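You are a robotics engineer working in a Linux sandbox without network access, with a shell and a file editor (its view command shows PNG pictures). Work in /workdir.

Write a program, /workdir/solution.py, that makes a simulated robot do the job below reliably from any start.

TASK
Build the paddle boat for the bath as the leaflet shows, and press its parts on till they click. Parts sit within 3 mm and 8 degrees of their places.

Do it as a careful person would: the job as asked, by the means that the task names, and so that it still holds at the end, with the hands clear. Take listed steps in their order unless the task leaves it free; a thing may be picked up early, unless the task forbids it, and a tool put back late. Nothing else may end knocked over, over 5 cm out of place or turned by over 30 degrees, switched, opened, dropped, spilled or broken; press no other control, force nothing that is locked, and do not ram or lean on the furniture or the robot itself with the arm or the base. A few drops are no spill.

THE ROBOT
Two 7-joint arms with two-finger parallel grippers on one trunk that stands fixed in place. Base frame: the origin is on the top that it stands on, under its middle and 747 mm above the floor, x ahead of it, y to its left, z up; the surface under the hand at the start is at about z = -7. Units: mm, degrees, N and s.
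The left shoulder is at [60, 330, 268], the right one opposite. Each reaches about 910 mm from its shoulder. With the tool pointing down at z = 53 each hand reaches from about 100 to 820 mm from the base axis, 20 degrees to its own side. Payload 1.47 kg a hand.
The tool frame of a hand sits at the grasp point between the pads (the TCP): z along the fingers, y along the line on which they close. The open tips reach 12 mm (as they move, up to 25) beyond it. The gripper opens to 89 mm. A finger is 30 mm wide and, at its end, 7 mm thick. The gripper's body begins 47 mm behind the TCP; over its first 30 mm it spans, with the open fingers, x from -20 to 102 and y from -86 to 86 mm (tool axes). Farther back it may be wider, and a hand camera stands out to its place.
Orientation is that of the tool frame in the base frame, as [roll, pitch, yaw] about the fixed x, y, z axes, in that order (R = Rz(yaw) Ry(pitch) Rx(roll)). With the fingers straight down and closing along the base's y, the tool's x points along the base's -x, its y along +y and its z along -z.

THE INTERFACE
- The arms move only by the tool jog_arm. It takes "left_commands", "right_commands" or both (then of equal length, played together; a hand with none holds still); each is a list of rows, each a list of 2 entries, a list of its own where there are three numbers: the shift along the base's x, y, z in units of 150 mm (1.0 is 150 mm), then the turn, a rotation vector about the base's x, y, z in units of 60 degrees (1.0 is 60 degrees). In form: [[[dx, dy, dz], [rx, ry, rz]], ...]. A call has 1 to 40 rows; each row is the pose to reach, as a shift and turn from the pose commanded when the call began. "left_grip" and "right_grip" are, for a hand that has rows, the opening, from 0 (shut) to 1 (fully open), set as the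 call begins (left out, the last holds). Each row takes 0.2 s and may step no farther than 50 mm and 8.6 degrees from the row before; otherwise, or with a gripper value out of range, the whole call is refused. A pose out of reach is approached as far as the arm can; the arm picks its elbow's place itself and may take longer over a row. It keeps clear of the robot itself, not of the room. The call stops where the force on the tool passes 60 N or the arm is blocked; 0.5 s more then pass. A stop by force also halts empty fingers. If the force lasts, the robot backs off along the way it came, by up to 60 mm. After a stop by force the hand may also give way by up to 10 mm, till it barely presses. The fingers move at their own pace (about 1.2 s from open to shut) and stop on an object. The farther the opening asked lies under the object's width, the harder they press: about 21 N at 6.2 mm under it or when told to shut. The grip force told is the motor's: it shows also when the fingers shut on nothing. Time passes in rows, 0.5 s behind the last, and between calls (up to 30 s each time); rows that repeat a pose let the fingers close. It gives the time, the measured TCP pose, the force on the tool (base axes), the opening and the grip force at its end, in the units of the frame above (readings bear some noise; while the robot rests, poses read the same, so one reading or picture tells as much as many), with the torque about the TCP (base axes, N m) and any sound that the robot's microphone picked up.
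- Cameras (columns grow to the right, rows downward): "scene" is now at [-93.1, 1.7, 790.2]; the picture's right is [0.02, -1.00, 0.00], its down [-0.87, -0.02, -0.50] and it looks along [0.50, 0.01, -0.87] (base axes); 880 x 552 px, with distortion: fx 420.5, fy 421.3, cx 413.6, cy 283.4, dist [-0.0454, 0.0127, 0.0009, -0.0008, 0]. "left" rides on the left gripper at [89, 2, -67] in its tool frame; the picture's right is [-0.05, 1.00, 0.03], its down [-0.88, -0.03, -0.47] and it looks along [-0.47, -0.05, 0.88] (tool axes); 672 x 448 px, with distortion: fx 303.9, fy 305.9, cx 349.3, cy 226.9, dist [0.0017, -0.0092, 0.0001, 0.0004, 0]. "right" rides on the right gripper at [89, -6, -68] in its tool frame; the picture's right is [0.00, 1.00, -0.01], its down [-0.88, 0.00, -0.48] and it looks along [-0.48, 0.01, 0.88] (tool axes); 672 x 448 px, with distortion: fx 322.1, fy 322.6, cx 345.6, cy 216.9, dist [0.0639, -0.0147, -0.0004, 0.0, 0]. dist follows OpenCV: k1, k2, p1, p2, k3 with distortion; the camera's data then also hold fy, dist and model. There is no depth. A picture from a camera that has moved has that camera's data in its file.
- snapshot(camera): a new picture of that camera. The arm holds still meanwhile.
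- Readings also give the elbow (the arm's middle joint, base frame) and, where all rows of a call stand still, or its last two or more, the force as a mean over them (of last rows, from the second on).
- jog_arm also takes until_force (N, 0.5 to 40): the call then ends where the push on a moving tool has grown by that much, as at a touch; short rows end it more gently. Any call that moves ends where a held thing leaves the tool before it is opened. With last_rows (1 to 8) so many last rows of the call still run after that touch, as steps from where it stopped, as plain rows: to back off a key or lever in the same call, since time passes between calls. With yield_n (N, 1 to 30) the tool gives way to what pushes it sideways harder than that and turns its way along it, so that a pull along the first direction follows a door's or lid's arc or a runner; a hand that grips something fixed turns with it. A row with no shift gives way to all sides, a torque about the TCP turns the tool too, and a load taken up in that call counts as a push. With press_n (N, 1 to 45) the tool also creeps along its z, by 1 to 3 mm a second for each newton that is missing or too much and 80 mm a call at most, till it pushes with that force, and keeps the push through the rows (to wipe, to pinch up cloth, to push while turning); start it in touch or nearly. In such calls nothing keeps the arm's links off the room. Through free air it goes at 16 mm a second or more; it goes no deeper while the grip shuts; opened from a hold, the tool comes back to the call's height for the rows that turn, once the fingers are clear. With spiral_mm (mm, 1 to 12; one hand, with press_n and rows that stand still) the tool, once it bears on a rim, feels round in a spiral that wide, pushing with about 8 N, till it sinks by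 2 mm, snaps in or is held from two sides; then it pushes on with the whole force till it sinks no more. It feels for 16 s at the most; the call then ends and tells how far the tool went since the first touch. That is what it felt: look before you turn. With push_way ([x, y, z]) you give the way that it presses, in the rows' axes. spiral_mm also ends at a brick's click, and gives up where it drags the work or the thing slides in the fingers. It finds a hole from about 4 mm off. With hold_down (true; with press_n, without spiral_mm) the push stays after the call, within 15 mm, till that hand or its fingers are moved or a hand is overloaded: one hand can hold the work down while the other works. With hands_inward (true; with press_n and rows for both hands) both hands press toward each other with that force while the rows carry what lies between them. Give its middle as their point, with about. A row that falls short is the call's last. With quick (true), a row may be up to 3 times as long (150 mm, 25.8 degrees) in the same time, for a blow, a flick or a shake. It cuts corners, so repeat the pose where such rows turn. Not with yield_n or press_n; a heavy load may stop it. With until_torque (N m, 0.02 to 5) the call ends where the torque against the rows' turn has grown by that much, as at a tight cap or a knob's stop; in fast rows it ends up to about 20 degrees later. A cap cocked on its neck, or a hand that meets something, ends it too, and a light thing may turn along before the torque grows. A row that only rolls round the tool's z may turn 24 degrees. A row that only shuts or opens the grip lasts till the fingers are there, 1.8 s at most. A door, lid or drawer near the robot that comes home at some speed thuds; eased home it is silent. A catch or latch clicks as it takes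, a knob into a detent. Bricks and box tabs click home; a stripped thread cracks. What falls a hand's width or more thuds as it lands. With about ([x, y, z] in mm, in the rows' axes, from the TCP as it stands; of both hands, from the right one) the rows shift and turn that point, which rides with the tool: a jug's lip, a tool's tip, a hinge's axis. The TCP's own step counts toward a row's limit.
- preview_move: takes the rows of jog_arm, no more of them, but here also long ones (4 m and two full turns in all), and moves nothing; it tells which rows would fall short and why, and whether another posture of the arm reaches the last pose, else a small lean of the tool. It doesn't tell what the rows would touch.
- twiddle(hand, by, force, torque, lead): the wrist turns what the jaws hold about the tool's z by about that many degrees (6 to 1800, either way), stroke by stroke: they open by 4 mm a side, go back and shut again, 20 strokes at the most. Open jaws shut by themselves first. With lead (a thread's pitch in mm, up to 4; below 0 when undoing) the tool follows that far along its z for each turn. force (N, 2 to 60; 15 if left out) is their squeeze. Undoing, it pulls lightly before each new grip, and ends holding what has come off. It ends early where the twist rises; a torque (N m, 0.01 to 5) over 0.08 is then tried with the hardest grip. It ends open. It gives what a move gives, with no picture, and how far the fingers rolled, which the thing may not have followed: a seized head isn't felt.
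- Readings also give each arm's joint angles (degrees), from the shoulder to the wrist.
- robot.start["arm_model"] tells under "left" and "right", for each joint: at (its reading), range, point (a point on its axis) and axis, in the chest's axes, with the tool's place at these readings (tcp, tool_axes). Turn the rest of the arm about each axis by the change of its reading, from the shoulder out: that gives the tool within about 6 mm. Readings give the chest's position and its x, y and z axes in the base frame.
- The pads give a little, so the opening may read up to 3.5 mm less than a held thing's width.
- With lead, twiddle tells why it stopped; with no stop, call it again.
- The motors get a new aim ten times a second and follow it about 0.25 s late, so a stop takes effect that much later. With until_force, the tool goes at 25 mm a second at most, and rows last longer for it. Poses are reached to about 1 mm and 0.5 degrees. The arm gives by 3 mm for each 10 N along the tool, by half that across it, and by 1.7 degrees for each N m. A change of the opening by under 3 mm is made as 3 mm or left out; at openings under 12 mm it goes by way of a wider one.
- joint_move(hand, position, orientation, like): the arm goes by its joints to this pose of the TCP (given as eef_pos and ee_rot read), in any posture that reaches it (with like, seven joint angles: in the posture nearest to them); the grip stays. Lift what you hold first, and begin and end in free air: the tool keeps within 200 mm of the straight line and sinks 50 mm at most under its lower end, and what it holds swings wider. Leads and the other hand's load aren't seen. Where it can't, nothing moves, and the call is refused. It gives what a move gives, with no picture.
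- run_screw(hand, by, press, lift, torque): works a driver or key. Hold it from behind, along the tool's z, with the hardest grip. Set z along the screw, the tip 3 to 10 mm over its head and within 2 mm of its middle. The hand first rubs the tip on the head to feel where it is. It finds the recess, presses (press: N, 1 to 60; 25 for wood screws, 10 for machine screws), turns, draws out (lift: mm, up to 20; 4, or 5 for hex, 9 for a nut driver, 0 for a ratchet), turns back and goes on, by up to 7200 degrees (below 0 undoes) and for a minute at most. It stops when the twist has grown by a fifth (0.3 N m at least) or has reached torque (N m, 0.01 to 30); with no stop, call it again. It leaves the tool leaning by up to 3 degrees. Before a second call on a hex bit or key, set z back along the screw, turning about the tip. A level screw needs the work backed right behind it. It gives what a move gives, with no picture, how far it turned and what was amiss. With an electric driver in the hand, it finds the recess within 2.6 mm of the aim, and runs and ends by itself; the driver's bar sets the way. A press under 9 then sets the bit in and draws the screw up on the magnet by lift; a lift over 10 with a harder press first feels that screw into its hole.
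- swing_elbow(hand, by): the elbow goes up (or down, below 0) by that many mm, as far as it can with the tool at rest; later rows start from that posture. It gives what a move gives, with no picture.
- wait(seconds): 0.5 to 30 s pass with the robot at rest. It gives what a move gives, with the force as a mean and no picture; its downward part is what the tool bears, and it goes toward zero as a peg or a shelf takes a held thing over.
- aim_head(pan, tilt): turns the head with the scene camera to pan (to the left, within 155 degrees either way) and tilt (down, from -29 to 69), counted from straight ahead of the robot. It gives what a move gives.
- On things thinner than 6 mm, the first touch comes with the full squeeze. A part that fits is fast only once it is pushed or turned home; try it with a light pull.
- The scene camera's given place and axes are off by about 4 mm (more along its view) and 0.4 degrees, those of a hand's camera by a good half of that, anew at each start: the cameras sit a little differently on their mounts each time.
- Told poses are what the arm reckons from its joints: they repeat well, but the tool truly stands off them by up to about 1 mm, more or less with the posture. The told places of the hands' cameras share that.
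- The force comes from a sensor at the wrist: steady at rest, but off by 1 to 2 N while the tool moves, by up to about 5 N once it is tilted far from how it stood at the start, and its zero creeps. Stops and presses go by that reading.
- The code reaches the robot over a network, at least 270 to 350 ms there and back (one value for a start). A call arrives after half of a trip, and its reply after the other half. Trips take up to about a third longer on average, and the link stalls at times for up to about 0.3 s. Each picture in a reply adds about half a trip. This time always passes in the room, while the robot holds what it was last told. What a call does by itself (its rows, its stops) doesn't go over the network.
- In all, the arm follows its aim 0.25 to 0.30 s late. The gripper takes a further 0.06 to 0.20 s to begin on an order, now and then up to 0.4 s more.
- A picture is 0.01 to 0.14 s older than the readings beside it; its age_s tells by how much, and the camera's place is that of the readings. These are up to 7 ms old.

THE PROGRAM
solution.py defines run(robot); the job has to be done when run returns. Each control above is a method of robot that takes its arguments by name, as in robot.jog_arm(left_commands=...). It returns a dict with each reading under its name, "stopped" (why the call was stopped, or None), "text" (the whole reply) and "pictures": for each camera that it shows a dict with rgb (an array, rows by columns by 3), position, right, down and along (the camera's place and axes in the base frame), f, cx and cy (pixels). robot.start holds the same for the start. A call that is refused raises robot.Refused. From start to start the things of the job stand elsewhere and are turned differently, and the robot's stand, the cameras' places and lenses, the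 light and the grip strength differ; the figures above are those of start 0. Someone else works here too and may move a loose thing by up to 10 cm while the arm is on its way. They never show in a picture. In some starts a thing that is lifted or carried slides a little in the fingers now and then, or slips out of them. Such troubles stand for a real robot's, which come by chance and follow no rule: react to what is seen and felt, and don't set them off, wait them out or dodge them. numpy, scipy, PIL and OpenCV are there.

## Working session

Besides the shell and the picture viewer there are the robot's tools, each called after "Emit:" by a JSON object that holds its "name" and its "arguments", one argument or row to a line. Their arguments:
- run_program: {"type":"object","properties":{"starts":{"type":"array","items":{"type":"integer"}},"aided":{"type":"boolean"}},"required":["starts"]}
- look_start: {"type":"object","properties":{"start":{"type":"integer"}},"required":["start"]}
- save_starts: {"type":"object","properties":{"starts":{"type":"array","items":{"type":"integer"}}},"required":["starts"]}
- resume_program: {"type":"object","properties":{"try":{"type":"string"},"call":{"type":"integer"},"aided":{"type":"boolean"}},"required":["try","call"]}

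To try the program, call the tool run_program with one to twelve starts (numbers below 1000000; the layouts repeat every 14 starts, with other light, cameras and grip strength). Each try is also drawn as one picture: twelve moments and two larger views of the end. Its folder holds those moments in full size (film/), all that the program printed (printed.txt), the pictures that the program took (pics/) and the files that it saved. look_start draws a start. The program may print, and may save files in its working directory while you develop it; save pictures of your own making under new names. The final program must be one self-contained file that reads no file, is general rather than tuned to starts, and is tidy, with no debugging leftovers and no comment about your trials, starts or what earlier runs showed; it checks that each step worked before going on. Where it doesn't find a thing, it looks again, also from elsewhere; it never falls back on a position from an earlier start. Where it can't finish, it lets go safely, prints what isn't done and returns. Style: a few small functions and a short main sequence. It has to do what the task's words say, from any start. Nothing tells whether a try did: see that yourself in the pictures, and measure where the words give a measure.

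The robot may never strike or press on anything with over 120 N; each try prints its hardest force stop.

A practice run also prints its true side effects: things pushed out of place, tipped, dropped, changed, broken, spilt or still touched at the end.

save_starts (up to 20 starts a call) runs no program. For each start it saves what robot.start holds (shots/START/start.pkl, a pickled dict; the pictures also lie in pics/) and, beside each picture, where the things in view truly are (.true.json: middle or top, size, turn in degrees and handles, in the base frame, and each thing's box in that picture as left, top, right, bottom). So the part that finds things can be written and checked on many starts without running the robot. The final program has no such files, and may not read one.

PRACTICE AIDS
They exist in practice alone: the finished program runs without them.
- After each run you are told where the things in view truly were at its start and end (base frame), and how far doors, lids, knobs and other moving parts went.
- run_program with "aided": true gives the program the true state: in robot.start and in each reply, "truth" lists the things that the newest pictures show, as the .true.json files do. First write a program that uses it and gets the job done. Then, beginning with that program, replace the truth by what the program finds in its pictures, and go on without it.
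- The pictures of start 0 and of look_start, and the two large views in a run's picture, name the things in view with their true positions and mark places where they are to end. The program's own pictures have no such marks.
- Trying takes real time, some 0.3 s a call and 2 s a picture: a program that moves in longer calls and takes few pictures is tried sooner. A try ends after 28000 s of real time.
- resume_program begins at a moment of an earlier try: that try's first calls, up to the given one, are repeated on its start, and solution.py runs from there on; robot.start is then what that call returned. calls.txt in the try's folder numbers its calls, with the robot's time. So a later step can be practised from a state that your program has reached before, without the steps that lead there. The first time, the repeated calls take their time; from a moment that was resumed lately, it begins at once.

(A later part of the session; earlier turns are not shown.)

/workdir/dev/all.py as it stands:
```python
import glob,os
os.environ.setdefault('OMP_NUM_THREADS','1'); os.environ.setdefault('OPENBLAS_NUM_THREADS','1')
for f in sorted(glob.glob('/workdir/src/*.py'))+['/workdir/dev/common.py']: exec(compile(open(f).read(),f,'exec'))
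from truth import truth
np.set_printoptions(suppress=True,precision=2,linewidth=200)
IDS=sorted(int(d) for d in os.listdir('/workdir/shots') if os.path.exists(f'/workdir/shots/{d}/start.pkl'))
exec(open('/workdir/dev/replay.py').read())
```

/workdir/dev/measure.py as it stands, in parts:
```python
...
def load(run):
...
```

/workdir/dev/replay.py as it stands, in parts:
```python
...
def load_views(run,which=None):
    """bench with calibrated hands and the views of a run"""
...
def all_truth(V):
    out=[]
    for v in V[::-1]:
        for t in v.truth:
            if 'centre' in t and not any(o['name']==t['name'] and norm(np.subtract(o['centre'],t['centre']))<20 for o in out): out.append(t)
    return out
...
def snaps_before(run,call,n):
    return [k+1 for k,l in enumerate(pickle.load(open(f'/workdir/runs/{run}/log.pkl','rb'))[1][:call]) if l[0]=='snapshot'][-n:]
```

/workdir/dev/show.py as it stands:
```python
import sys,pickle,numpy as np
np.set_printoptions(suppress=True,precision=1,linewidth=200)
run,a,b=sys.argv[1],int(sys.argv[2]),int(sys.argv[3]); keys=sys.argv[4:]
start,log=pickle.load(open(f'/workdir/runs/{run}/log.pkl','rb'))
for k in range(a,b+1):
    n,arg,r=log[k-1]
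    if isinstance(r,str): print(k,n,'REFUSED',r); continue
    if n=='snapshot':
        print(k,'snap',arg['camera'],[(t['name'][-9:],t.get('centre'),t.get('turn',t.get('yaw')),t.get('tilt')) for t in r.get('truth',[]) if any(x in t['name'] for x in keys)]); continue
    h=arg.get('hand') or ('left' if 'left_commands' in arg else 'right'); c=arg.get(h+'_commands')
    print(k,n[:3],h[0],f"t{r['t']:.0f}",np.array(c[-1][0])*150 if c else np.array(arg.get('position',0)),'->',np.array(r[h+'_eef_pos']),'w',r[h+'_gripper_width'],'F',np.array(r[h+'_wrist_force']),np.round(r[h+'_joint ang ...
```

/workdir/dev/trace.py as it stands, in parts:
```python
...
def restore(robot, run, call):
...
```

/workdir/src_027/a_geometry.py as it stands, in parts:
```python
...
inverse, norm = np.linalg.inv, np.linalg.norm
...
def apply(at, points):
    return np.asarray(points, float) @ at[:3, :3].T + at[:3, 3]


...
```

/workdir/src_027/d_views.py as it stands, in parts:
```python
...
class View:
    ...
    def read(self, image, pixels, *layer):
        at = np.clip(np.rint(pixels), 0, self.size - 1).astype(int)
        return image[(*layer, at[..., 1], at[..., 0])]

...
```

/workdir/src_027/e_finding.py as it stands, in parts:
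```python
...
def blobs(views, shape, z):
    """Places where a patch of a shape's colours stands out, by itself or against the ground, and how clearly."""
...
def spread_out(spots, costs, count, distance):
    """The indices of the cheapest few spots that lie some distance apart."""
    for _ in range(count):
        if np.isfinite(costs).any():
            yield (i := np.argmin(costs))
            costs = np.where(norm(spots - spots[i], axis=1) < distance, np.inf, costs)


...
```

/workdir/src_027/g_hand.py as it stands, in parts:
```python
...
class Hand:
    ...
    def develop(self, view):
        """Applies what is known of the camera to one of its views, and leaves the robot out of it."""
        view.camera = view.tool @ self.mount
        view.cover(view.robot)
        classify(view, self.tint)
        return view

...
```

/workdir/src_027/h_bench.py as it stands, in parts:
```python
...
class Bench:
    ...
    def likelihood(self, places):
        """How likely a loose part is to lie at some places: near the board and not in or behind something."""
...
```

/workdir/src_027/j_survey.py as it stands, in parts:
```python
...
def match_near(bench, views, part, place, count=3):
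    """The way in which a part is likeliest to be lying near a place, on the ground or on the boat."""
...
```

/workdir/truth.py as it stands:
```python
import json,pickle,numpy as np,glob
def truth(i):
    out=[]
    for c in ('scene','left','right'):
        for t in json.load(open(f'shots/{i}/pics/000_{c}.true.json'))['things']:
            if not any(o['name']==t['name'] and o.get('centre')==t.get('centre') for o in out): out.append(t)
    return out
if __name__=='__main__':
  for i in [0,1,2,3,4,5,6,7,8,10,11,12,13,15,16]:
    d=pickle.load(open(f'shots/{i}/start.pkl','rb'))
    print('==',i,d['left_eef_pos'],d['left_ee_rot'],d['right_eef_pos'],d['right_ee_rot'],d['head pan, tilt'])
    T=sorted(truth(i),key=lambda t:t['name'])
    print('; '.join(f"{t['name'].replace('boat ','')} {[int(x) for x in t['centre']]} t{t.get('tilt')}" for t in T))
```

View /workdir/runs/027_start46/film.png

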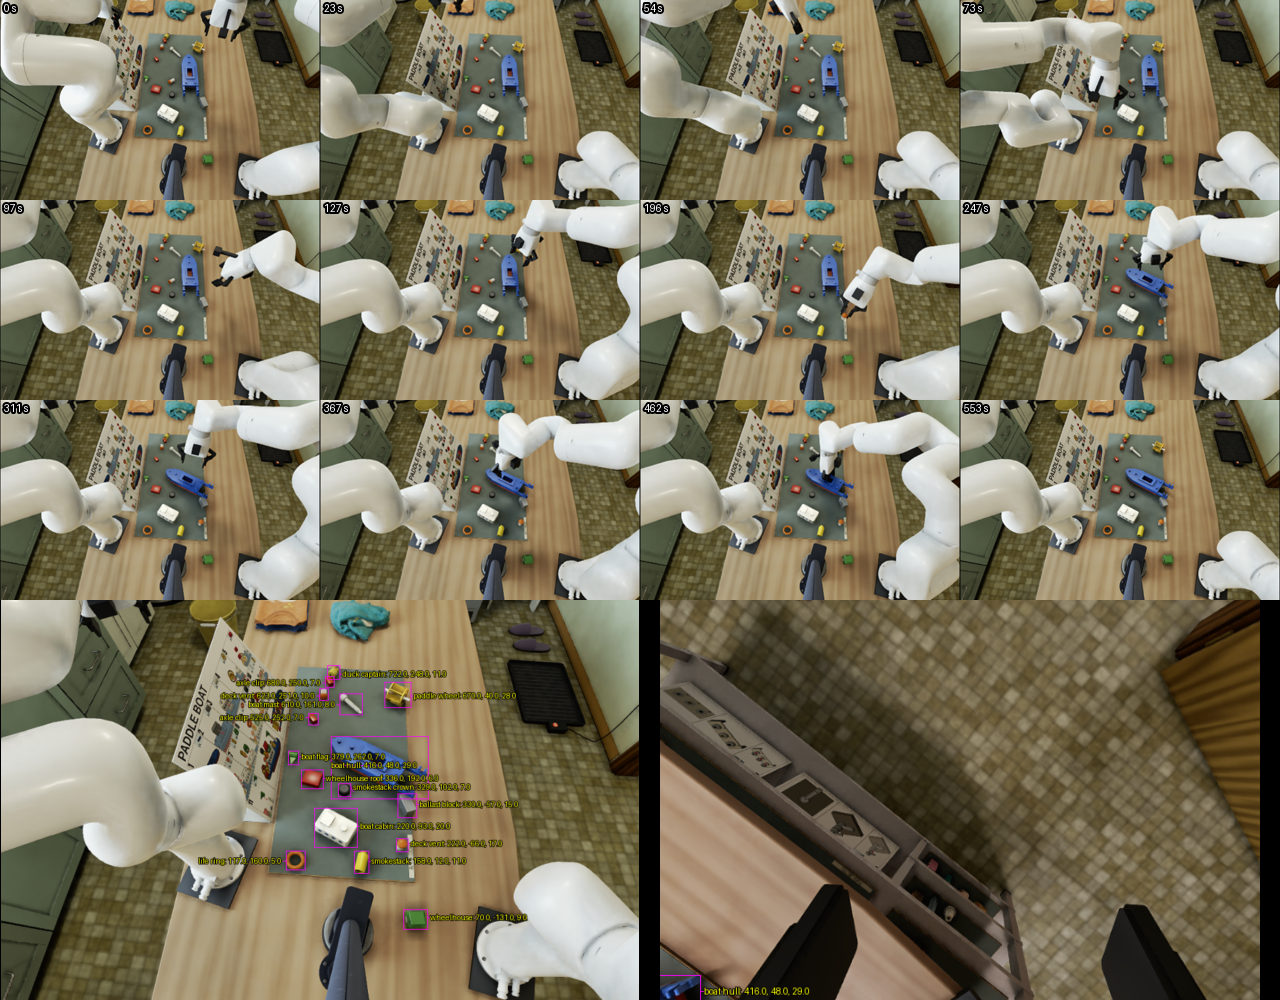

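```bash
cd /workdir; head -30 runs/027_start46/trace.txt | grep settle | cut -c1-200; cat dev/t66.py; python3 - <<'E'
import pickle,numpy as np
S=pickle.load(open('/workdir/runs/027_start46/states.pkl','rb')); s=S[68]
for at,m in s[3]: print(None if at is None else at[:3,3].round(),end=' ')
print(s[1].round(2))
E
```

```text
68    settle ballast 0.58 [ 1.2 -3.6  0.2] [-0.6  0.   0.3] err [-266.   502.3   -5.7] lean 9/0
68    settle ballast 0.56 [ 2.3 -1.9 -0.4] [2.3 0.3 0.3] err [-260.6  503.2   -3.9] lean 20/0
68    settle ballast 0.28 [ 0.2 -2.6  1. ] [-5.9 -1.  -0.8] err [-267.   505.8   -3.8] lean 31/0
68    settle ballast 0.58 [ 1.7 -2.  -0.3] [1.7 1.8 1. ] err [-268.2  501.4   -3.8] lean 19/0
68    settle ballast 0.45 [-0.1  0.2  0.1] [ 0.   0.  -0.3] err [-265.8  500.1   -5.4] lean 0/0
68    settle wheel 0.62 [-1.4 -0.5 -1.5] [-0.7  0.5  0.1] err [-0.8  2.4 -1.3] lean 0/0
68    settle clip 0.53 [-0.4 -0.5  0.3] [ 1.4 -1.5  0.6] err [-2.   0.7  5. ] lean 5/0
68    settle vent 0.60 [-1.2  1.1 -0.4] [-0.3 -0.7  0.5] err [-0.5  1.7 -0.3] lean 87/83
68    settle vent 0.59 [ 2.8  0.7 -0.4] [-0.4  1.5 15.4] err [-0.6  1.7 -0.5] lean 86/83
68    settle vent 0.57 [3.2 1.  0.5] [-2.6 10.4  7. ] err [-0.2  1.7 -0.8] lean 90/83
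68    settle vent 0.57 [3.1 1.1 0.6] [-2.7  9.1 -8.4] err [-0.2  1.7 -0.7] lean 90/83
68    settle vent 0.60 [ 2.8  1.  -0.2] [ -0.3  -1.1 -15.5] err [-0.5  1.7 -0.3] lean 86/83
68    settle vent 0.60 [ 2.4  0.7 -1. ] [ 1.5 -9.5 -6.9] err [-0.8  1.6  0.3] lean 82/83
68    settle vent 0.60 [ 2.4  0.6 -1.1] [ 1.7 -8.1  8.4] err [-0.8  1.7  0.3] lean 82/83
68    settle ring 0.94 [1.  0.3 2.4] [-2.3 -0.9  0.8] err [-0.1  0.1 -0.4] lean 1/0
68    settle crown 0.70 [2.1 1.4 1.1] [-1.1 -0.7 -2.2] err [-0.5  0.9  0.1] lean 3/0
68    settle duck 0.57 [ 0.9 -1.2 -2.6] [ 0.3 -1.2 -1. ] err [-0.1  0.3  1.1] lean 98/98
68    settle duck 0.58 [-2.8  0.4  0.4] [-0.9 -8.8 13.2] err [-0.   0.3  1. ] lean 98/98
68    settle duck 0.54 [-3.7  0.5  0.2] [ -3.4 -10.9   1.9] err [-1.   1.6 -0.9] lean 102/98
68    settle duck 0.53 [-3.6  0.5  0.2] [ -3.9  -2.5 -11.3] err [-0.9  1.5 -0.7] lean 102/98
68    settle duck 0.53 [-2.8  0.3 -0.1] [ -1.7   7.9 -12.6] err [0.1 0.4 1.3] lean 96/98
68    settle duck 0.58 [-3.   0.5  0.2] [ 4.1 15.   1.4] err [-0.1  0.3  1.1] lean 97/98
68    settle duck 0.57 [-2.9  0.5  0.3] [ 3.6  5.8 14.2] err [-0.1  0.3  1.1] lean 97/98
68    settle duck 0.53 [ 0.1 -0.   0. ] [ 0.5  0.2 -0. ] err [-0.   0.3  1. ] lean 98/98
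# survey regression: find all parts again from the survey's views
exec(open('dev/all.py').read())
for run in sys.argv[1:]:
    S=pickle.load(open(f'runs/{run}/states.pkl','rb')); c0=min(S); t0=time.time()
    b,V=load_views(run,range(len(snaps_before(run,c0,99)))); restore(b,run,c0)
    for v in V: v.hand.develop(v)
    old={id(p):p.at for p in b.parts}
    for p in b.parts[1:]: p.at=None
    t1=time.time(); find_parts(b,V,0.5); t2=time.time()
    for p in b.loose(): settle(b,V,p)
    t3=time.time(); find_parts(b,V,0.47); T=all_truth(V); out=[]
    for p in b.parts[1:]:
        e,t=truth_error(p,T)
        if e is None: out.append(p.name+(' LOST' if p.at is None else ' no truth')+(' (before too)' if old[id(p)] is None else ''))
        else:
            d=p.at[:3,2] if lean(p.at)>50 else p.at[:3,0]
            if norm(e)>2.8 or abs(lean(p.at)-t['tilt'])>7: out.append(f"{p.name} {e.round(1)} L{lean(p.at):.0f}/{t['tilt']}")
            o=[a for q in b.parts if q.name==p.name and (a:=old[id(q)]) is not None and norm(apply(a,p.shape.middle)-p.middle)<15]
            if o and o[0][:3,2]@p.at[:3,2]<0.9: out.append(p.name+' FLIPPED')
    print(run,f'{t2-t1:.0f}s {t3-t2:.0f}s {time.time()-t3:.0f}s',out,flush=True)
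[468.  46.  -0.] [ 62. 441.  -5.] [221.  93.  -0.] [669.  42.  -0.] [519. 258.   8.] [680. 252.  -0.] [421. 119.   9.] [639. 258.  10.] [134.  12.  12.] [  70. -131.   -8.] [117. 160.  -0.] [328. 103.  -0.] [336. 192.  -0.] [700. 251.  15.] [631. 197.  12.] [389. 276.   9.] [[ 9.700e-01 -2.400e-01  0.000e+00  4.382e+02]
 [ 2.300e-01  9.900e-01  0.000e+00  1.266e+02]
 [ 0.000e+00  0.000e+00  1.000e+00 -2.300e-01]
 [ 0.000e+00  0.000e+00  0.000e+00  1.000e+00]]
```

```bash
cd /workdir; cat > dev/t71.py <<'E'
# candidate statistics of the survey
exec(open('dev/all.py').read())
names=sys.argv[1].split(',')
for run in sys.argv[2:]:
    S=pickle.load(open(f'runs/{run}/states.pkl','rb')); c0=min(S); t0=time.time()
    b,V=load_views(run,range(len(snaps_before(run,c0,99)))); restore(b,run,c0)
    for v in V: v.hand.develop(v)
    old={id(p):p.at for p in b.parts}; T=all_truth(V)
    for p in b.parts[1:]: p.at=None
    for part in sorted(b.parts[1:], key=lambda part: -np.prod(np.ptp(part.shape.corners, axis=0))):
        if part.name in names or names==['all']:
            places,clarity=blobs(V,part.shape,b.board[2,3]+14); chance=clarity*b.likelihood(places); out=[]
            for k,i in enumerate(spread_out(places,-chance,20,15)):
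                if chance[i]:
                    m=match_near(b,V,part,places[i])
                    if m.share>0.4:
                        true=any(norm(apply(m.at,part.shape.middle)-t['centre'])<10 for t in T if part.name in t['name'])
                        out.append(f"{'T' if true else 'f'}{k}:{chance[i]:.2f}/{m.share:.2f}"+('' if true or m.share<0.5 else str(m.at[:2,3].round())))
            print(run,part.name,' '.join(out),flush=True)
        part.at=old[id(part)]
E
(timeout 1500 python3 dev/t71.py ballast $(cd runs; ls -d 022_* 021_* ) > /tmp/a.txt 2>&1 &); timeout 570 python3 dev/t71.py ballast $(cd runs; ls -d 027_*); cat /tmp/a.txt
```

```text
027_start30 ballast T4:0.26/0.65
027_start33 ballast T10:0.24/0.60
027_start38 ballast T2:0.26/0.63 f13:0.15/0.48
027_start39 ballast f1:0.27/0.47 T4:0.26/0.61 f15:0.15/0.42 f17:0.14/0.44
027_start40 ballast T0:0.41/0.68
027_start43 ballast T0:0.38/0.73
027_start46 ballast T0:0.35/0.62 f12:0.20/0.50 f14:0.19/0.59[ 50. 438.] f16:0.17/0.56[266. 280.]
027_start48 ballast 
021_start0 ballast T0:0.34/0.68
021_start19 ballast 
021_start25 ballast T9:0.22/0.54 f17:0.15/0.46
021_start27 ballast T0:0.42/0.72
022_start21 ballast T2:0.28/0.54
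022_start22 ballast T10:0.25/0.65 f19:0.15/0.55[757.  66.]
022_start25 ballast f1:0.27/0.45 T10:0.21/0.54 f15:0.16/0.40
```

```bash
cd /workdir; sed -n '/^261 TAKE/,/^440 /p' runs/027_start38/trace.txt | cut -c1-190 | head -90
```

```text
261 TAKE clip right cost 19 (0,4) lean 0/0 w 26.7 [227.5  86.6  12.3] L0 -> [348.5  64.4  44.8] L0 t 617.4
266    grip_part clip 0.87 [ 1.1 -0.2  0. ] [0. 0. 0.] err [1.6 0.4 0.3] lean 0/0
274    follow_held clip 0.85 [-0.4 -0.2  0.3] [ 0. -0. -0.] err [ 0.8  0.4 -0.2] lean 0/0
274    fit_boat 0.62 [62, 62] [0.7 0.3 0. ] [ 0.  -0.   0.1] err [1.  0.2 0.6] lean 0/0
278      jog l [-0. -0. -8.] [0 0 0] -> [380.3 260.3  64.5] F [-0.7  0.4  1.9] 0.0  stopped in row 6 (left hand): the force 
279      jog l [ 0.  0. -2.] [0. 0. 0.] -> [381.5 260.2  64.2] F [0.6 0.4 4.7] 0.0  
280      jog l [-2.6  0.3 -3.2] [ 0.3  0.8 -0. ] -> [380.4 260.2  64.3] F [-2.   1.1 13.8] 0.0  
281      jog l [-2.1  0.5 -3.2] [ 0.2 -0.  -0. ] -> [380.  259.9  64.1] F [-2.8 -0.2 19.1] 0.0  
282      jog r [  0.8  -0.4 -59.1] [0.  0.1 0.4] -> [338.8  64.   93.3] F [0.4 0.1 0.2] 27.0  
283    follow_held clip 0.86 [-0.1 -0.1  0.2] [ 0. -0. -0.] err [ 0.1 -0.3 -0.7] lean 0/0
283    fit_boat 0.19 [19, 19] [0. 0. 0.] [0. 0. 0.] err [-3.   1.2  0.6] lean 0/0
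283    aim [338.8  64.2  77.7] False
285      jog r [ 0.  0. -9.] [ 0.1  0.1 -0.1] -> [338.7  64.   78.3] F [0.4 0.  0. ] 27.0  
286    follow_held clip 0.84 [-0.2 -0.   0.2] [-0.  0.  0.] err [ 0.2  0.2 -0.9] lean 0/0
286    fit_boat 0.10 [10, 8] [0. 0. 0.] [0. 0. 0.] err [-7.   1.2  0.6] lean 0/0
286    astray [ 0.4  0.2 -0.4] False
287      jog r [ 0.  0. -2.] [0. 0. 0.] -> [339.   64.3  75.8] F [ 0.2  0.  -0.1] 27.0  
288      jog r [-0.9 -0.8 -3.2] [0. 0. 0.] -> [338.   63.8  72.7] F [0.4 0.  0.1] 27.0  
289      jog r [ 0.5 -0.4 -5.1] [-0.2 -0.   0. ] -> [337.9  62.3  67.5] F [ 0.5  0.1 -0.1] 27.0  
290      jog r [ 1.2  2.1 -7. ] [-0.1 -0.   0. ] -> [338.9  65.4  60.3] F [0.4 0.  0.1] 27.0  
291      jog r [ 0.1 -1.6 -7. ] [-0.3 -0.   0. ] -> [339.8  64.3  53.7] F [ 0.4  0.1 -0.1] 27.0  
292      jog r [-1.2 -0.6 -7. ] [ 0.1 -0.5 -0. ] -> [338.1  62.7  47.1] F [ 0.2 -0.1  0. ] 27.0  
293      jog r [ 0.6  1.3 -7. ] [ 0.2  0.3 -0. ] -> [339.   64.9  40.1] F [ 0.3  0.  -0.2] 27.0  
294      jog r [-0.3 -1.  -7. ] [-0.2 -0.   0. ] -> [339.7  65.1  37. ] F [-0.6 -0.4  7.1] 27.0  
295      jog r [-1.3 -1.5 -7. ] [-0.3  0.3  0. ] -> [340.1  65.6  36.9] F [-2.1 -3.9 19. ] 27.0  
301    fit_boat 0.10 [10, 10] [0. 0. 0.] [0. 0. 0.] err [-12.    2.2   0.6] lean 0/0
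301    HOME
306      jog r [ 0.  0. -2.] [0. 0. 0.] -> [349.8  65.   77.4] F [ 0.4 -0.2  0. ] 0.0  
307      jog r [ 0.5 -0.3 -3.2] [0. 0. 0.] -> [350.1  64.   73.8] F [0.5 0.1 0. ] 0.0  
308      jog r [ 0.3  1.5 -5.1] [ 0.  -0.   0.2] -> [351.1  66.   68.6] F [ 0.7 -0.1  0. ] 0.0  
309      jog r [-1.2 -1.1 -7. ] [ 0.5  0.3 -0.4] -> [349.3  64.8  61.8] F [0.5 0.  0. ] 0.0  
310      jog r [ 0.9  0.2 -7. ] [ 0.1 -0.  -0.5] -> [350.2  64.4  55.7] F [ 0.2 -0.1  0.2] 0.0  
311      jog r [-0.1  0.7 -7. ] [0.  0.1 0.1] -> [350.5  65.2  47.7] F [0.5 0.1 0. ] 0.0  
312      jog r [-0.5 -0.1 -7. ] [-0.5 -0.3  0.1] -> [350.1  66.6  43.2] F [ 0.3 -0.1  3.8] 0.0  
313      jog r [-0.2 -1.9 -7. ] [-0.2  0.1  0.1] -> [350.5  67.   43. ] F [-2.5 -1.2 15.4] 0.0  
314      jog r [-1.1 -2.8 -7. ] [-0.1  0.2 -0.1] -> [350.5  66.9  42.9] F [-3.4 -1.4 26.4] 0.0  
322      jog r [ 0.  0. -2.] [0. 0. 0.] -> [350.   65.3  77.2] F [0.5 0.  0.2] 0.0  
323      jog r [ 0.5 -0.6 -3.2] [0. 0. 0.] -> [350.2  63.9  73.7] F [0.6 0.1 0.2] 0.0  
324      jog r [ 0.5  1.8 -5.1] [0. 0. 0.] -> [351.1  66.1  69.4] F [0.5 0.1 0.2] 0.0  
325      jog r [-0.8 -0.9 -7. ] [0. 0. 0.] -> [350.2  65.3  61.7] F [0.7 0.3 0.2] 0.0  
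326      jog r [ 0.2 -0.2 -7. ] [0. 0. 0.] -> [350.2  65.3  55.1] F [ 0.5 -0.1  0.3] 0.0  
327      jog r [ 0.1 -0.3 -7. ] [0. 0. 0.] -> [351.3  64.5  47.4] F [0.6 0.1 0.2] 0.0  
328      jog r [-1.2  0.7 -7. ] [0. 0. 0.] -> [349.9  65.6  43.4] F [ 0.2 -0.5  3.7] 0.0  
329      jog r [ 0.2 -0.6 -7. ] [-0.1  0.1 -0. ] -> [350.7  67.3  43.1] F [-2.  -2.8 15.7] 0.0  
330      jog r [-1.1 -3.1 -7. ] [-0.4  0.  -0. ] -> [351.   67.6  43. ] F [-3.4 -2.9 26.5] 0.0  
333 FAILED the clip doesn't click ['mount', 'fit_on', 'press_home']
342    fit_boat 0.14 [14, 14] [0. 0. 0.] [0. 0. 0.] err [-15.1   2.2   0.6] lean 0/0
342    fit_boat 0.17 [15, 17] [0. 0. 0.] [0. 0. 0.] err [-15.1   2.2   0.6] lean 0/0
350    fit_boat 0.68 [68, 68] [ 0.1 -0.   0. ] [0.  0.  0.1] err [0.4 0.7 0.6] lean 0/0
350 CHECKPOINT clip
364    settle clip 0.01 [ 2.2  2.5 -0. ] [ 1.7 -3.2  1.6] err [-2.8 -3.  40.2] lean 3/0
364 TAKE clip right cost 20 (0,5) lean 0/0 w 26.7 [354.1  69.9  12.3] L0 -> [387.2  59.   44.4] L0 t 809.2
366    grip_part clip 0.82 [0.6 0.2 0. ] [ 0.  0. -0.] err [0.7 0.1 0.3] lean 0/0
374    follow_held clip 0.86 [-0.4 -0.2  0.3] [-0. -0. -0.] err [ 0.4  0.  -0.4] lean 1/0
374    fit_boat 0.64 [64, 64] [0.4 0.1 0. ] [ 0.   0.  -0.2] err [0.8 0.8 0.6] lean 0/0
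378      jog l [-0. -0. -8.] [0 0 0] -> [379.3 256.7  64.3] F [0.2 0.2 0.9] 0.0  stopped in row 5 (left hand): the force 
379      jog l [ 0.  0. -2.] [0. 0. 0.] -> [379.6 256.7  64.2] F [-1.7  0.5  5.9] 0.0  
380      jog l [-1.5  0.1 -3.2] [ 0.1 -0.3 -0. ] -> [380.1 256.7  64. ] F [-2.8  1.  12.3] 0.0  
381      jog l [-3.2  0.3 -3.6] [ 0.  -0.2 -0. ] -> [379.9 256.8  64.1] F [ 2.   1.  17.6] 0.0  
382      jog r [  1.2   0.6 -58.5] [-0.2  0.3 -0.1] -> [376.8  56.5  92.9] F [0.5 0.1 0.2] 27.0  
383    follow_held clip 0.85 [-0.1 -0.1  0.2] [-0.  0. -0.] err [ 0.8  0.3 -0.7] lean 1/0
383    fit_boat 0.45 [45, 45] [ 0.7 -0.3  0. ] [0.  0.  0.1] err [1.5 0.5 0.6] lean 0/0
383    aim [378.4  56.4  77.2] True
385      jog r [-0.3 -0.3 -9.7] [ 0.  -0.1  0. ] -> [378.9  57.   81.9] F [0.5 0.1 0.1] 27.0  stopped in row 6 (right hand): the force
386 SPIRAL [380.5  55.4  77.7] [1.  3.3 6.4] 17.399999999999977  ''
387    follow_held clip 0.42 [-0.2 -0.   0.1] [ 0. -0. -0.] err [ 0.2 -0.5 -0.2] lean 1/1
387    fit_boat 0.47 [46, 47] [ 3.7 -1.   0. ] [ 0.   0.  -0.5] err [1.1 0.5 0.6] lean 0/0
387    astray [ 0.6  0.3 -0.5] True
388      jog r [ 0.  0. -2.] [0. 0. 0.] -> [380.9  55.   77.7] F [-1.2  0.9 11. ] 27.0  
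389      jog r [-1.9  0.1 -3.2] [ 0.2 -1.  -2.6] -> [379.6  55.   76.8] F [-0.3  0.2 14.6] 27.0  
390      jog r [ 0.  -0.  -2.9] [-0.3  1.1  1. ] -> [380.5  55.5  77.2] F [-2.1 -2.8 21.3] 27.0  
396    fit_boat 0.62 [61, 62] [ 0.  -0.2  0. ] [0.  0.  0.1] err [1.2 0.3 0.6] lean 0/0
396    HOME
400      jog r [-0. -0. -8.] [0 0 0] -> [391.1  58.   84.3] F [0.3 0.  0.6] 0.0  stopped in row 5 (right hand): the force
401      jog r [ 0.  0. -2.] [0. 0. 0.] -> [391.2  58.2  84.2] F [0.6 0.  3.4] 0.0  
402      jog r [-0.1 -0.5 -3.2] [-0.1  0.3  0. ] -> [391.3  58.8  83.9] F [-1.  -1.8  8.7] 0.0  
403      jog r [-0.9 -2.6 -5.1] [ 0.2 -0.1  0. ] -> [391.3  58.3  83.5] F [-1.5  0.1 15.1] 0.0  
404      jog r [-1.5 -2.6 -7. ] [-0.6  0.3 -0.2] -> [391.5  58.   83.1] F [-2.8 -0.9 24.1] 0.0  
405      jog r [-2.3 -2.5 -7. ] [-0.8  0.5 -0.2] -> [391.6  57.8  82.1] F [-1.8  0.  32.6] 0.0  
406      jog r [-2.4 -2.1 -7. ] [-0.7  0.2 -0.2] -> [391.2  57.4  81. ] F [-2.7 -2.1 41.9] 0.0 snap 
412 CHECKPOINT clip
418    settle flag 0.00 [ 0.7 -0.6 -0.1] [ 0.5  0.4 -0.6] err [-29.4  -0.7  14.2] lean 89/90
418    settle flag 0.65 [-0.5 -2.5  0.1] [ 9.9 20.1 16.3] err [-7.  -1.6 16.7] lean 84/90
418    settle flag 0.60 [ 0.5 -2.9 -2. ] [11.5 -2.1  7.1] err [-10.2  -0.1  13.6] lean 92/90
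418    settle flag 0.60 [ 0.7 -2.9 -1.6] [11.9 -3.7 -7. ] err [-10.7  -0.2  14. ] lean 93/90
418    settle flag 0.57 [-0.  -3.   0.1] [ -0.   -0.4 -15.6] err [-10.8  -0.6  16.2] lean 90/90
418    settle flag 0.63 [-0.9 -2.7  2.6] [-7.7 19.9 -2.7] err [-8.1 -1.8 19.4] lean 83/90
418    settle flag 0.35 [-0.6 -2.3 -0.1] [-0.9 -0.5 -3. ] err [-9.6 -3.  18.4] lean 77/90
418 TAKE clip right cost 20 (0,5) lean 0/0 w 26.7 [515.3  72.7  12.3] L0 -> [456.   71.   44.4] L0 t 924.2
421    grip_part clip 0.87 [ 0.4 -0.1  0. ] [0. 0. 0.] err [ 0.7 -0.4  0.3] lean 0/0
```

```bash
cd /workdir; cat /tmp/a.txt | tail -5; sed -n '/^418 TAKE/,/^46[0-9] /p' runs/027_start38/trace.txt | cut -c1-220 | grep -v settle | head -30; python3 dev/show.py 027_start38 272 283 hull q | cut -c1-200;  python3 dev/show.py 027_start38 428 440 hull q text| cut -c1-330
```

```text
022_start27 ballast T0:0.42/0.71
022_start29 ballast T0:0.43/0.79
022_start31 ballast T0:0.37/0.72
022_start32 ballast T0:0.34/0.60
022_start34 ballast T5:0.25/0.60 T6:0.21/0.41 f12:0.18/0.43
418 TAKE clip right cost 20 (0,5) lean 0/0 w 26.7 [515.3  72.7  12.3] L0 -> [456.   71.   44.4] L0 t 924.2
421    grip_part clip 0.87 [ 0.4 -0.1  0. ] [0. 0. 0.] err [ 0.7 -0.4  0.3] lean 0/0
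429    follow_held clip 0.79 [ 0.  -0.   0.4] [ 0.  0. -0.] err [ 0.6  0.1 -0.7] lean 0/0
429    fit_boat 0.63 [63, 63] [0.4 0.  0. ] [ 0.   0.  -0.1] err [0.5 0.4 0.6] lean 0/0
433      jog l [-0. -0. -8.] [0 0 0] -> [385.  255.9  64.2] F [-0.4  0.2  1.3] 0.0  stopped in row 6 (left hand): the force 
434      jog l [ 0.  0. -2.] [0. 0. 0.] -> [385.9 255.7  64.2] F [-1.6  0.6  6.3] 0.0  
435      jog l [-2.8  0.7 -3.2] [0. 0. 0.] -> [385.9 255.7  64.2] F [ 0.   0.6 10.4] 0.0  
436      jog l [-4.4  1.2 -5.1] [0.1 0.4 0. ] -> [385.8 255.8  64.2] F [ 3.5 -0.8 17.4] 0.0  
437      jog r [  0.3  -0.1 -59. ] [ 0.1 -0.1 -0.1] -> [466.8  74.2  98. ] F [0.7 0.3 1.7] 27.0  stopped in row 12 (right hand): the forc
437 FAILED something is in the way ['mount', 'fit_on', 'slide_on', 'lower']
454    fit_boat 0.65 [65, 65] [-0.4 -0.   0. ] [0.  0.  0.1] err [1.1 0.3 0.6] lean 0/0
454 CHECKPOINT clip
272 jog r t642 [ 0.  0. 75.] -> [220.   93.2 112.7] w 27.0 F [ 0.4  0.1 -0.1] [ 67   6   2 130   0  44 107]   
273 joi r t645 [337.7  64.3 152.1] -> [337.8  64.8 152.7] w 27.0 F [ 0.3  0.1 -0.2] [ 56   8  -1 121   0  52  54]   
274 snap right [('boat hull', [380.0, 176.0, 27.0], 91.0, 0)]
275 jog l t648 [0. 0. 0.] -> [370.8 591.4 359. ] w 0.0 F [-0.4  0.1  0.6] [-39 -30  -1 130  -1  60   0]   
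276 joi l t651 [380.2 260.  143.6] -> [380.2 260.1 142.8] w 0.0 F [-0.2  0.1  0.9] [ 12 -21   1 152   1  48  12]   
277 jog l t655 [ -0.   -0.1 -74.2] -> [380.2 260.4  69.4] w 0.0 F [ 0.1 -0.1  1. ] [ 11  -9   1 157   0  33  13]   
278 jog l t657 [-0. -0. -8.] -> [380.3 260.3  64.5] w 0.0 F [-0.7  0.4  1.9] [ 11  -8   1 157   0  32  13]  stopped in row 6 (left hand): the force on the tool changed by as much as was asked; the c 
279 jog l t658 [ 0.  0. -2.] -> [381.5 260.2  64.2] w 0.0 F [0.6 0.4 4.7] [ 11  -8   1 157   0  31  13]   
280 jog l t659 [-2.6  0.3 -3.2] -> [380.4 260.2  64.3] w 0.0 F [-2.   1.1 13.8] [ 11  -8   1 157   0  32  13]   
281 jog l t660 [-2.1  0.5 -3.2] -> [380.  259.9  64.1] w 0.0 F [-2.8 -0.2 19.1] [ 11  -8   1 157   0  32  13]   
282 jog r t664 [  0.8  -0.4 -59.1] -> [338.8  64.   93.3] w 27.0 F [0.4 0.1 0.2] [ 55  14  -1 124   0  43  54]   
283 snap right [('boat hull', [384.0, 175.0, 27.0], 94.0, 0)]
428 joi r t947 [466.7  73.2 151.6] -> [466.   73.3 151.5] w 27.0 F [ 0.7  0.  -0.1] [44 24  1 99 -1 58 34]   
429 snap right [('boat hull', [401.0, 173.0, 27.0], 101.0, 0)]
430 jog l t951 [0. 0. 0.] -> [370.4 590.8 358.9] w 0.0 F [-0.1  0.2  0.5] [-39 -30  -1 130  -1  60   0]   
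431 joi l t954 [384.9 255.4 143.7] -> [384.8 255.2 143.4] w 0.0 F [0.1 0.5 0.6] [ 12 -20   1 152   0  48  24]   
432 jog l t957 [  0.1   0.2 -74.7] -> [384.8 255.8  68.7] w 0.0 F [0.1 0.4 0.5] [ 12  -8   1 156   0  32  24]   
433 jog l t960 [-0. -0. -8.] -> [385.  255.9  64.2] w 0.0 F [-0.4  0.2  1.3] [ 12  -7   1 156   0  31  24]  stopped in row 6 (left hand): the force on the tool changed by as much as was asked; the c 
434 jog l t960 [ 0.  0. -2.] -> [385.9 255.7  64.2] w 0.0 F [-1.6  0.6  6.3] [ 12  -7   1 156   0  31  24]   
435 jog l t962 [-2.8  0.7 -3.2] -> [385.9 255.7  64.2] w 0.0 F [ 0.   0.6 10.4] [ 12  -7   1 156   0  31  24]   
436 jog l t963 [-4.4  1.2 -5.1] -> [385.8 255.8  64.2] w 0.0 F [ 3.5 -0.8 17.4] [ 12  -7   1 157   1  30  23]   
437 jog r t966 [  0.3  -0.1 -59. ] -> [466.8  74.2  98. ] w 27.0 F [0.7 0.3 1.7] [ 44  28   2 102  -1  51  34]  stopped in row 12 (right hand): the force on the tool changed by as much as was asked; the 
438 jog l t967 [ 8.  -2.  10.3] -> [393.6 253.9  74.3] w 0.0 F [-0.1  0.2  0.7] [ 12  -8   0 156   1  31  23]   
439 jog l t969 [ 0.  0. 75.] -> [393.2 254.  149.3] w 0.0 F [0.  0.4 0.7] [ 12 -20   1 151   1  47  23]   
440 jog l t971 [0. 0. 0.] -> [393.2 254.  149.2] w 88.9 F [0.1 0.3 0.7] [ 12 -20   1 151   1  47  23]   
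```

```bash
cd /workdir; sed -n '/^188 TAKE/,/^260 /p' runs/027_start30/trace.txt | cut -c1-220 | head -20; python3 dev/show.py 027_start30 190 208 wheel q text| cut -c1-330
```

```text
188 TAKE wheel right cost 8 (0,0) lean 10/0 w 41.1 [755.9 -44.9  32.7] L0 -> [453.9  79.4  14.1] L10 t 401.1
190    grip_part wheel 0.71 [ 0.6 -0.1 -0. ] [0. 0. 0.] err [ 0.5 -1.   1.7] lean 0/0
198 FAILED the right arm is held up ['__enter__', 'holding', 'travel', 'swing']
207    fit_boat 0.59 [59, 59] [0.6 0.6 0. ] [ 0.   0.  -0.3] err [ 0.6 -0.3  1.4] lean 0/0
207 CHECKPOINT wheel
218    settle wheel 0.25 [ 1.8  0.9 -0. ] [1.4 0.9 0.4] err [-3.3 -2.1 -4. ] lean 8/0
218    settle wheel 0.37 [2.4 4.1 1.1] [10.7 -8.8 -0.7] err [ 2.1 -0.6  0.2] lean 5/0
218    settle wheel 0.24 [ 3.3 -3.7  1.5] [-4.1 -6.2  1.3] err [-1.   3.  -2.3] lean 28/0
218    settle wheel 0.15 [ 6.2 -3.   2. ] [-3.4 -9.6 -1.7] err [-5.8  1.8 -2.8] lean 32/0
218    settle wheel 0.17 [-2.3  3.   0.3] [ 7.   5.3 -0.5] err [-10.2  -3.7  -1.1] lean 12/0
218    settle wheel 0.15 [1.3 3.1 0.6] [ 3.6 -2.9  3.5] err [-4.9 -7.4 -0.9] lean 14/0
218    settle wheel 0.25 [ 2.6 -0.4  1. ] [ 0.1 -5.4 -0.5] err [ 1.9 -7.2  0.1] lean 5/0
218    settle wheel 0.22 [ 1.3  0.3 -0.3] [0.  0.  0.3] err [-1.2 -5.5 -4. ] lean 0/0
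392 FAILED the wheel is not to be found ['persist', 'mount', 'locate']
396    fit_boat 0.53 [53, 53] [-0.4  0.2  0. ] [ 0.   0.  -0.3] err [ 0.2 -0.2  1.4] lean 0/0
396 CHECKPOINT wheel
601 FAILED the wheel is not to be found ['persist', 'mount', 'locate']
605    fit_boat 0.53 [53, 53] [0.1 0.  0. ] [0. 0. 0.] err [ 0.2 -0.1  1.4] lean 0/0
605 CHECKPOINT wheel
810 FAILED the wheel is not to be found ['persist', 'mount', 'locate']
190 snap right [('dle wheel', [756.0, -44.0, 31.0], -1.0, 0), ('heelhouse', [219.0, 101.0, 20.0], 48.0, 0), ('ouse roof', [247.0, -124.0, 12.0], 174.0, 0)]
191 jog r t413 [0. 0. 0.] -> [749.  -44.5 147.9] w 57.6 F [-0.6  0.   0. ] [23 60  1 41 -5 70 26]   
192 jog r t417 [  0.5  -0.4 -75.2] -> [749.3 -44.9  71.8] w 57.6 F [-0.5  0.  -0.5] [23 63  1 49 -6 59 27]   
193 jog r t418 [0.2 0.  0.9] -> [749.3 -45.7  73.5] w 57.6 F [-0.5 -0.3 -0.2] [23 63  1 48 -6 61 27]   
194 jog r t421 [0. 0. 0.] -> [749.1 -45.4  73.7] w 41.2 F [-0.3 -0.1  0. ] [23 63  1 48 -6 61 27]   
195 jog r t422 [-0.   0.   0.1] -> [749.1 -45.4  73.7] w 41.2 F [-0.3 -0.3  0. ] [23 63  1 48 -6 61 27]   
196 jog r t424 [ 0.  0. 75.] -> [749.8 -45.1 147.7] w 41.2 F [-0.3  0.4 -0.6] [23 62  1 38 -5 71 26]   
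197 joi r t426 [618.9  54.7 160. ] -> [617.8  54.4 158.5] w 41.2 F [-0.3  0.2 -0.8] [ 34  42   1  69  -3  64 -16]   
198 joi r t428 [452.7  83.8 155.3] -> [452.3  83.4 153.8] w 18.8 F [-0.5  0.   0. ] [ 45  23   2  99  -1  58 -58]  stopped (right hand): the held thing left the tool; the commanded pose is now the measured 
199 jog r t430 [0.  0.  1.4] -> [452.7  83.5 156.2] w 0.0 F [-0.6  0.2 -0.1] [ 45  23   2  99  -1  58 -58]   
200 jog r t432 [0. 0. 0.] -> [452.7  83.6 156.1] w 57.2 F [-0.7  0.2 -0.1] [ 45  23   2  99  -1  58 -58]   
201 jog r t433 [0. 0. 0.] -> [452.7  83.6 156.1] w 57.2 F [-0.7  0.4 -0.1] [ 45  23   2  99  -1  58 -58]   
202 jog r t435 [ 0.  0. 75.] -> [452.2  83.6 231.9] w 57.2 F [-0.3  0.3 -0.2] [ 44  19   3  91  -1  70 -58]   
203 jog r t436 [0. 0. 0.] -> [452.2  83.6 231.8] w 88.8 F [-0.6  0.4 -0.4] [ 44  19   3  91  -1  70 -58]   
204 joi r t440 [507.4 -36.1 151.3] -> [507.8 -36.5 151.6] w 88.8 F [-0.4  0.2 -0.1] [  21   26    3   96   25   73 -127]   
205 snap right [('dle wheel', [458.0, 86.0, 37.0], 104.0, 0), ('heelhouse', [219.0, 101.0, 20.0], 48.0, 0), ('ouse roof', [247.0, -124.0, 12.0], 174.0, 0)]
206 joi r t446 [529.9 -21.6 145.4] -> [529.8 -21.4 145.4] w 88.8 F [-0.6  0.4 -0.2] [32 29 -1 90  6 70 28]   
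207 snap right [('dle wheel', [458.0, 86.0, 37.0], 104.0, 0), ('heelhouse', [219.0, 101.0, 20.0], 48.0, 0), ('ouse roof', [247.0, -124.0, 12.0], 174.0, 0)]
208 joi r t451 [481.4  63.8 125.8] -> [481.3  63.5 126. ] w 88.8 F [-0.5  0.4 -0.3] [  30   32    4   92   27   67 -119]   
```

```bash
cd /workdir; python3 dev/digest.py 027_start40 027_start48 | cut -c1-250
```

```text
== 027_start40
65 hull r5 10/10 held0.50[ 0.2 -0.3  0. ] level[ 0.2  0.6 -0. ]
102 ballast l11 0/0 | (-0.5,0.0)z0.2 seen0.81
128 cabin r5 0/0 | (0.6,0.8)z5.7 @[-2.4  2.6  5.2] | !!the boat has moved 
173 cabin r5 0/0 | (0.3,-0.1)z6.0 @[-0.1  3.1  5.3] | !!the boat has moved 
215 cabin l5 0/0 | (0.0,-0.3)z1.9 a0.5 HOME snap12N [ 0.2  0.3 -1.2]
256 wheel l10 20/0 | (-0.6,0.1)z-0.2 seen0.60
279 clip l17 10/10
300 clip r19 0/0 | (0.4,-0.1)z4.1 @[ 0.7  0.4 -1. ]*
342 clip l29 10/10
364 clip r19 0/0 | (0.9,-0.1)z3.3 @[ 0.6 -0.1 -1.3]*
406 vent l48 14/70
427 vent r12 0/0 | (0.6,0.3)z5.6 @[-1.5  1.9  0.5] !!the vent has turned in the fingers  held0.33[0. 0. 0.]
470 vent r12 0/0 | (0.4,-0.3)z5.8 @[2.1 0.4 0.4] !!the vent has turned in the fingers  held0.34[0. 0. 0.]
511 vent r12 0/0 | (0.1,-0.3)z0.6 held0.34[-0.  0.  0.] a0.8 HOME snap48N [-0.3 -0.4 -1.8]
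553 vent l44 43/30
577 vent r14 0/0 | (0.2,0.7)z6.0 @[-1.9 -0.5  1. ] held0.44[0.2 0.  0. ] a1.5 HOME snap44N [ 0.5 -0.4 -2. ]
626 stack l85 25/70 !!something is in the way 
658 stack l85 25/70 !!something is in the way 
686 stack l77 25/70
712 stack l6 0/0 | (0.5,-0.6)z7.2 @[0.3 0.1 1.5] a0.9 HOME snap29N [-0.1 -0.2 -1.1]
753 wheelhouse l6 0/0 held0.43[ 0.2 -0.  -0.1] | (0.3,0.3)z1.7 !!the wheelhouse has turned in the fingers  held0.39[0. 0. 0.]
796 wheelhouse l6 0/0 held0.46[ 0.2 -0.  -0.1] | (0.4,-0.1)z1.7 held0.44[ 0.3 -0.  -0.2] a0.4 HOME snap38N [ 0.   0.4 -1.4]
838 ring r25 0/0 | (0.2,0.3)z-0.5 seen0.63
865 crown r14 0/0 | (-0.3,0.1)z1.6 a0.9 HOME snap44N [ 0.5  0.5 -1.5]
908 roof r14 0/0 | (0.1,-0.2)z4.2 @[-0.6 -0.1  0. ]*
938 duck l98 1/1
959 duck l51 29/70 !!it found no way there; nothing moved 
985 duck r11 0/0 | (0.0,0.1)z6.4 @[0.1 4.5 1.2] a0.6 HOME snap41N [ 0.1  0.2 -1.7]
1033 mast l48 55/40
1057 mast l6 0/0 | (0.4,0.1)z1.6 a0.5 HOME snap32N [ 0.1  0.4 -1.6]
1098 flag l191 16/70
1122 flag l75 51/40 !!the flag has turned in the fingers  held0.44[0. 0. 0.] STOP
1145 flag l9 0/0 | (0.6,-0.3)z9.7 @[ 1.3 -1.   2.6] a1.0 HOME snap22N [ 1.1  0.2 -1.5]
== 027_start48
106 ballast l24 0/0 w0.0 !!the fingers don't hold the part 
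216 ballast r40 19/70
245 crown r20 0/0
262 hull l7 0/0 level[0.2 0.4 0.4]
308 ballast r12 0/0 | (0.5,-0.3)z0.3 seen0.74
332 cabin l5 0/0 STOP !!something is in the way 
376 cabin l6 0/0 | (0.6,-0.6)z5.7 @[-1.5 -1.2  1.1] a1.0 HOME snap24N [ 0.6 -1.6 -1. ]
415 wheel r11 0/0 | (0.5,0.1)z0.4 seen0.69
444 clip r33 10/10 | (-0.3,-0.4)z3.5 @[-1.8 -0.3  0.3] a1.2 HOME snap30N [ 0.  -0.8 -2.6]
557 clip r27 40/40
589 clip r21 0/0 | (0.3,0.6)z3.9 @[-1.6 -1.8  0.9] a1.0 HOME snap40N [ 0.2 -1.5 -3.4]
642 vent r33 35/50
667 vent l12 0/0 | (0.6,-1.2)z5.1 @[ 0.4 -1.3 -1.1]*
701 vent r31 55/30 held0.44[-0.5  0.2 -0.1]
723 vent l15 0/0 !!the vent has turned in the fingers  held0.28[0. 0. 0.]
764 vent l15 0/0 | (0.3,-0.1)z0.9 a0.4 snap11N z-0.7
799 stack l103 19/19
820 stack r27 31/60
843 stack l6 0/0 | (0.2,-0.2)z1.3 a0.2 HOME snap43N [ 0.1  0.1 -1.4]
892 wheelhouse r26 40/40
914 wheelhouse l5 0/0 | (0.7,-0.4)z1.2 held0.43[ 0.1  0.  -0. ] a0.8 snap10N z-0.1
945 ring l25 0/0 | (0.3,0.6)z0.2 seen0.83
975 crown l14 0/0 | (0.1,-0.6)z5.6 @[-0.1 -1.2  0.4]*
1003 roof r15 8/0 w43.6 w43.2 | (0.3,0.0)z2.6 a0.9 snap9N z1.4
1033 duck r55 68/30
1054 duck r11 0/0 | (-0.1,0.2)z1.2 a0.0 HOME snap16N [-0.3  0.5 -1.1]
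1091 mast r36 34/60 !!the mast has turned in the fingers  held0.44[0. 0. 0.]
1113 mast r6 0/0 | (0.4,0.3)z1.0 a0.2 HOME snap23N [-0.1  0.2 -1.4]
1153 flag r221 1/1
1175 flag l276 70/20 held0.88[-2.1  0.3  2.4]
1200 flag r98 41/50 !!the flag has moved 
1220 flag r221 3/3
1249 flag r310 73/30 !!it found no way there; nothing moved 
1285 flag r450 2/2 !!the flag has turned in the fingers  held0.20[0. 0. 0.]
1315 flag r122 19/76 w24.5 | (0.3,-0.1)z5.4 @[ 1.6 -2.1  1.1] a1.3 HOME snap14N [ 0.2  0.6 -1.6]
```

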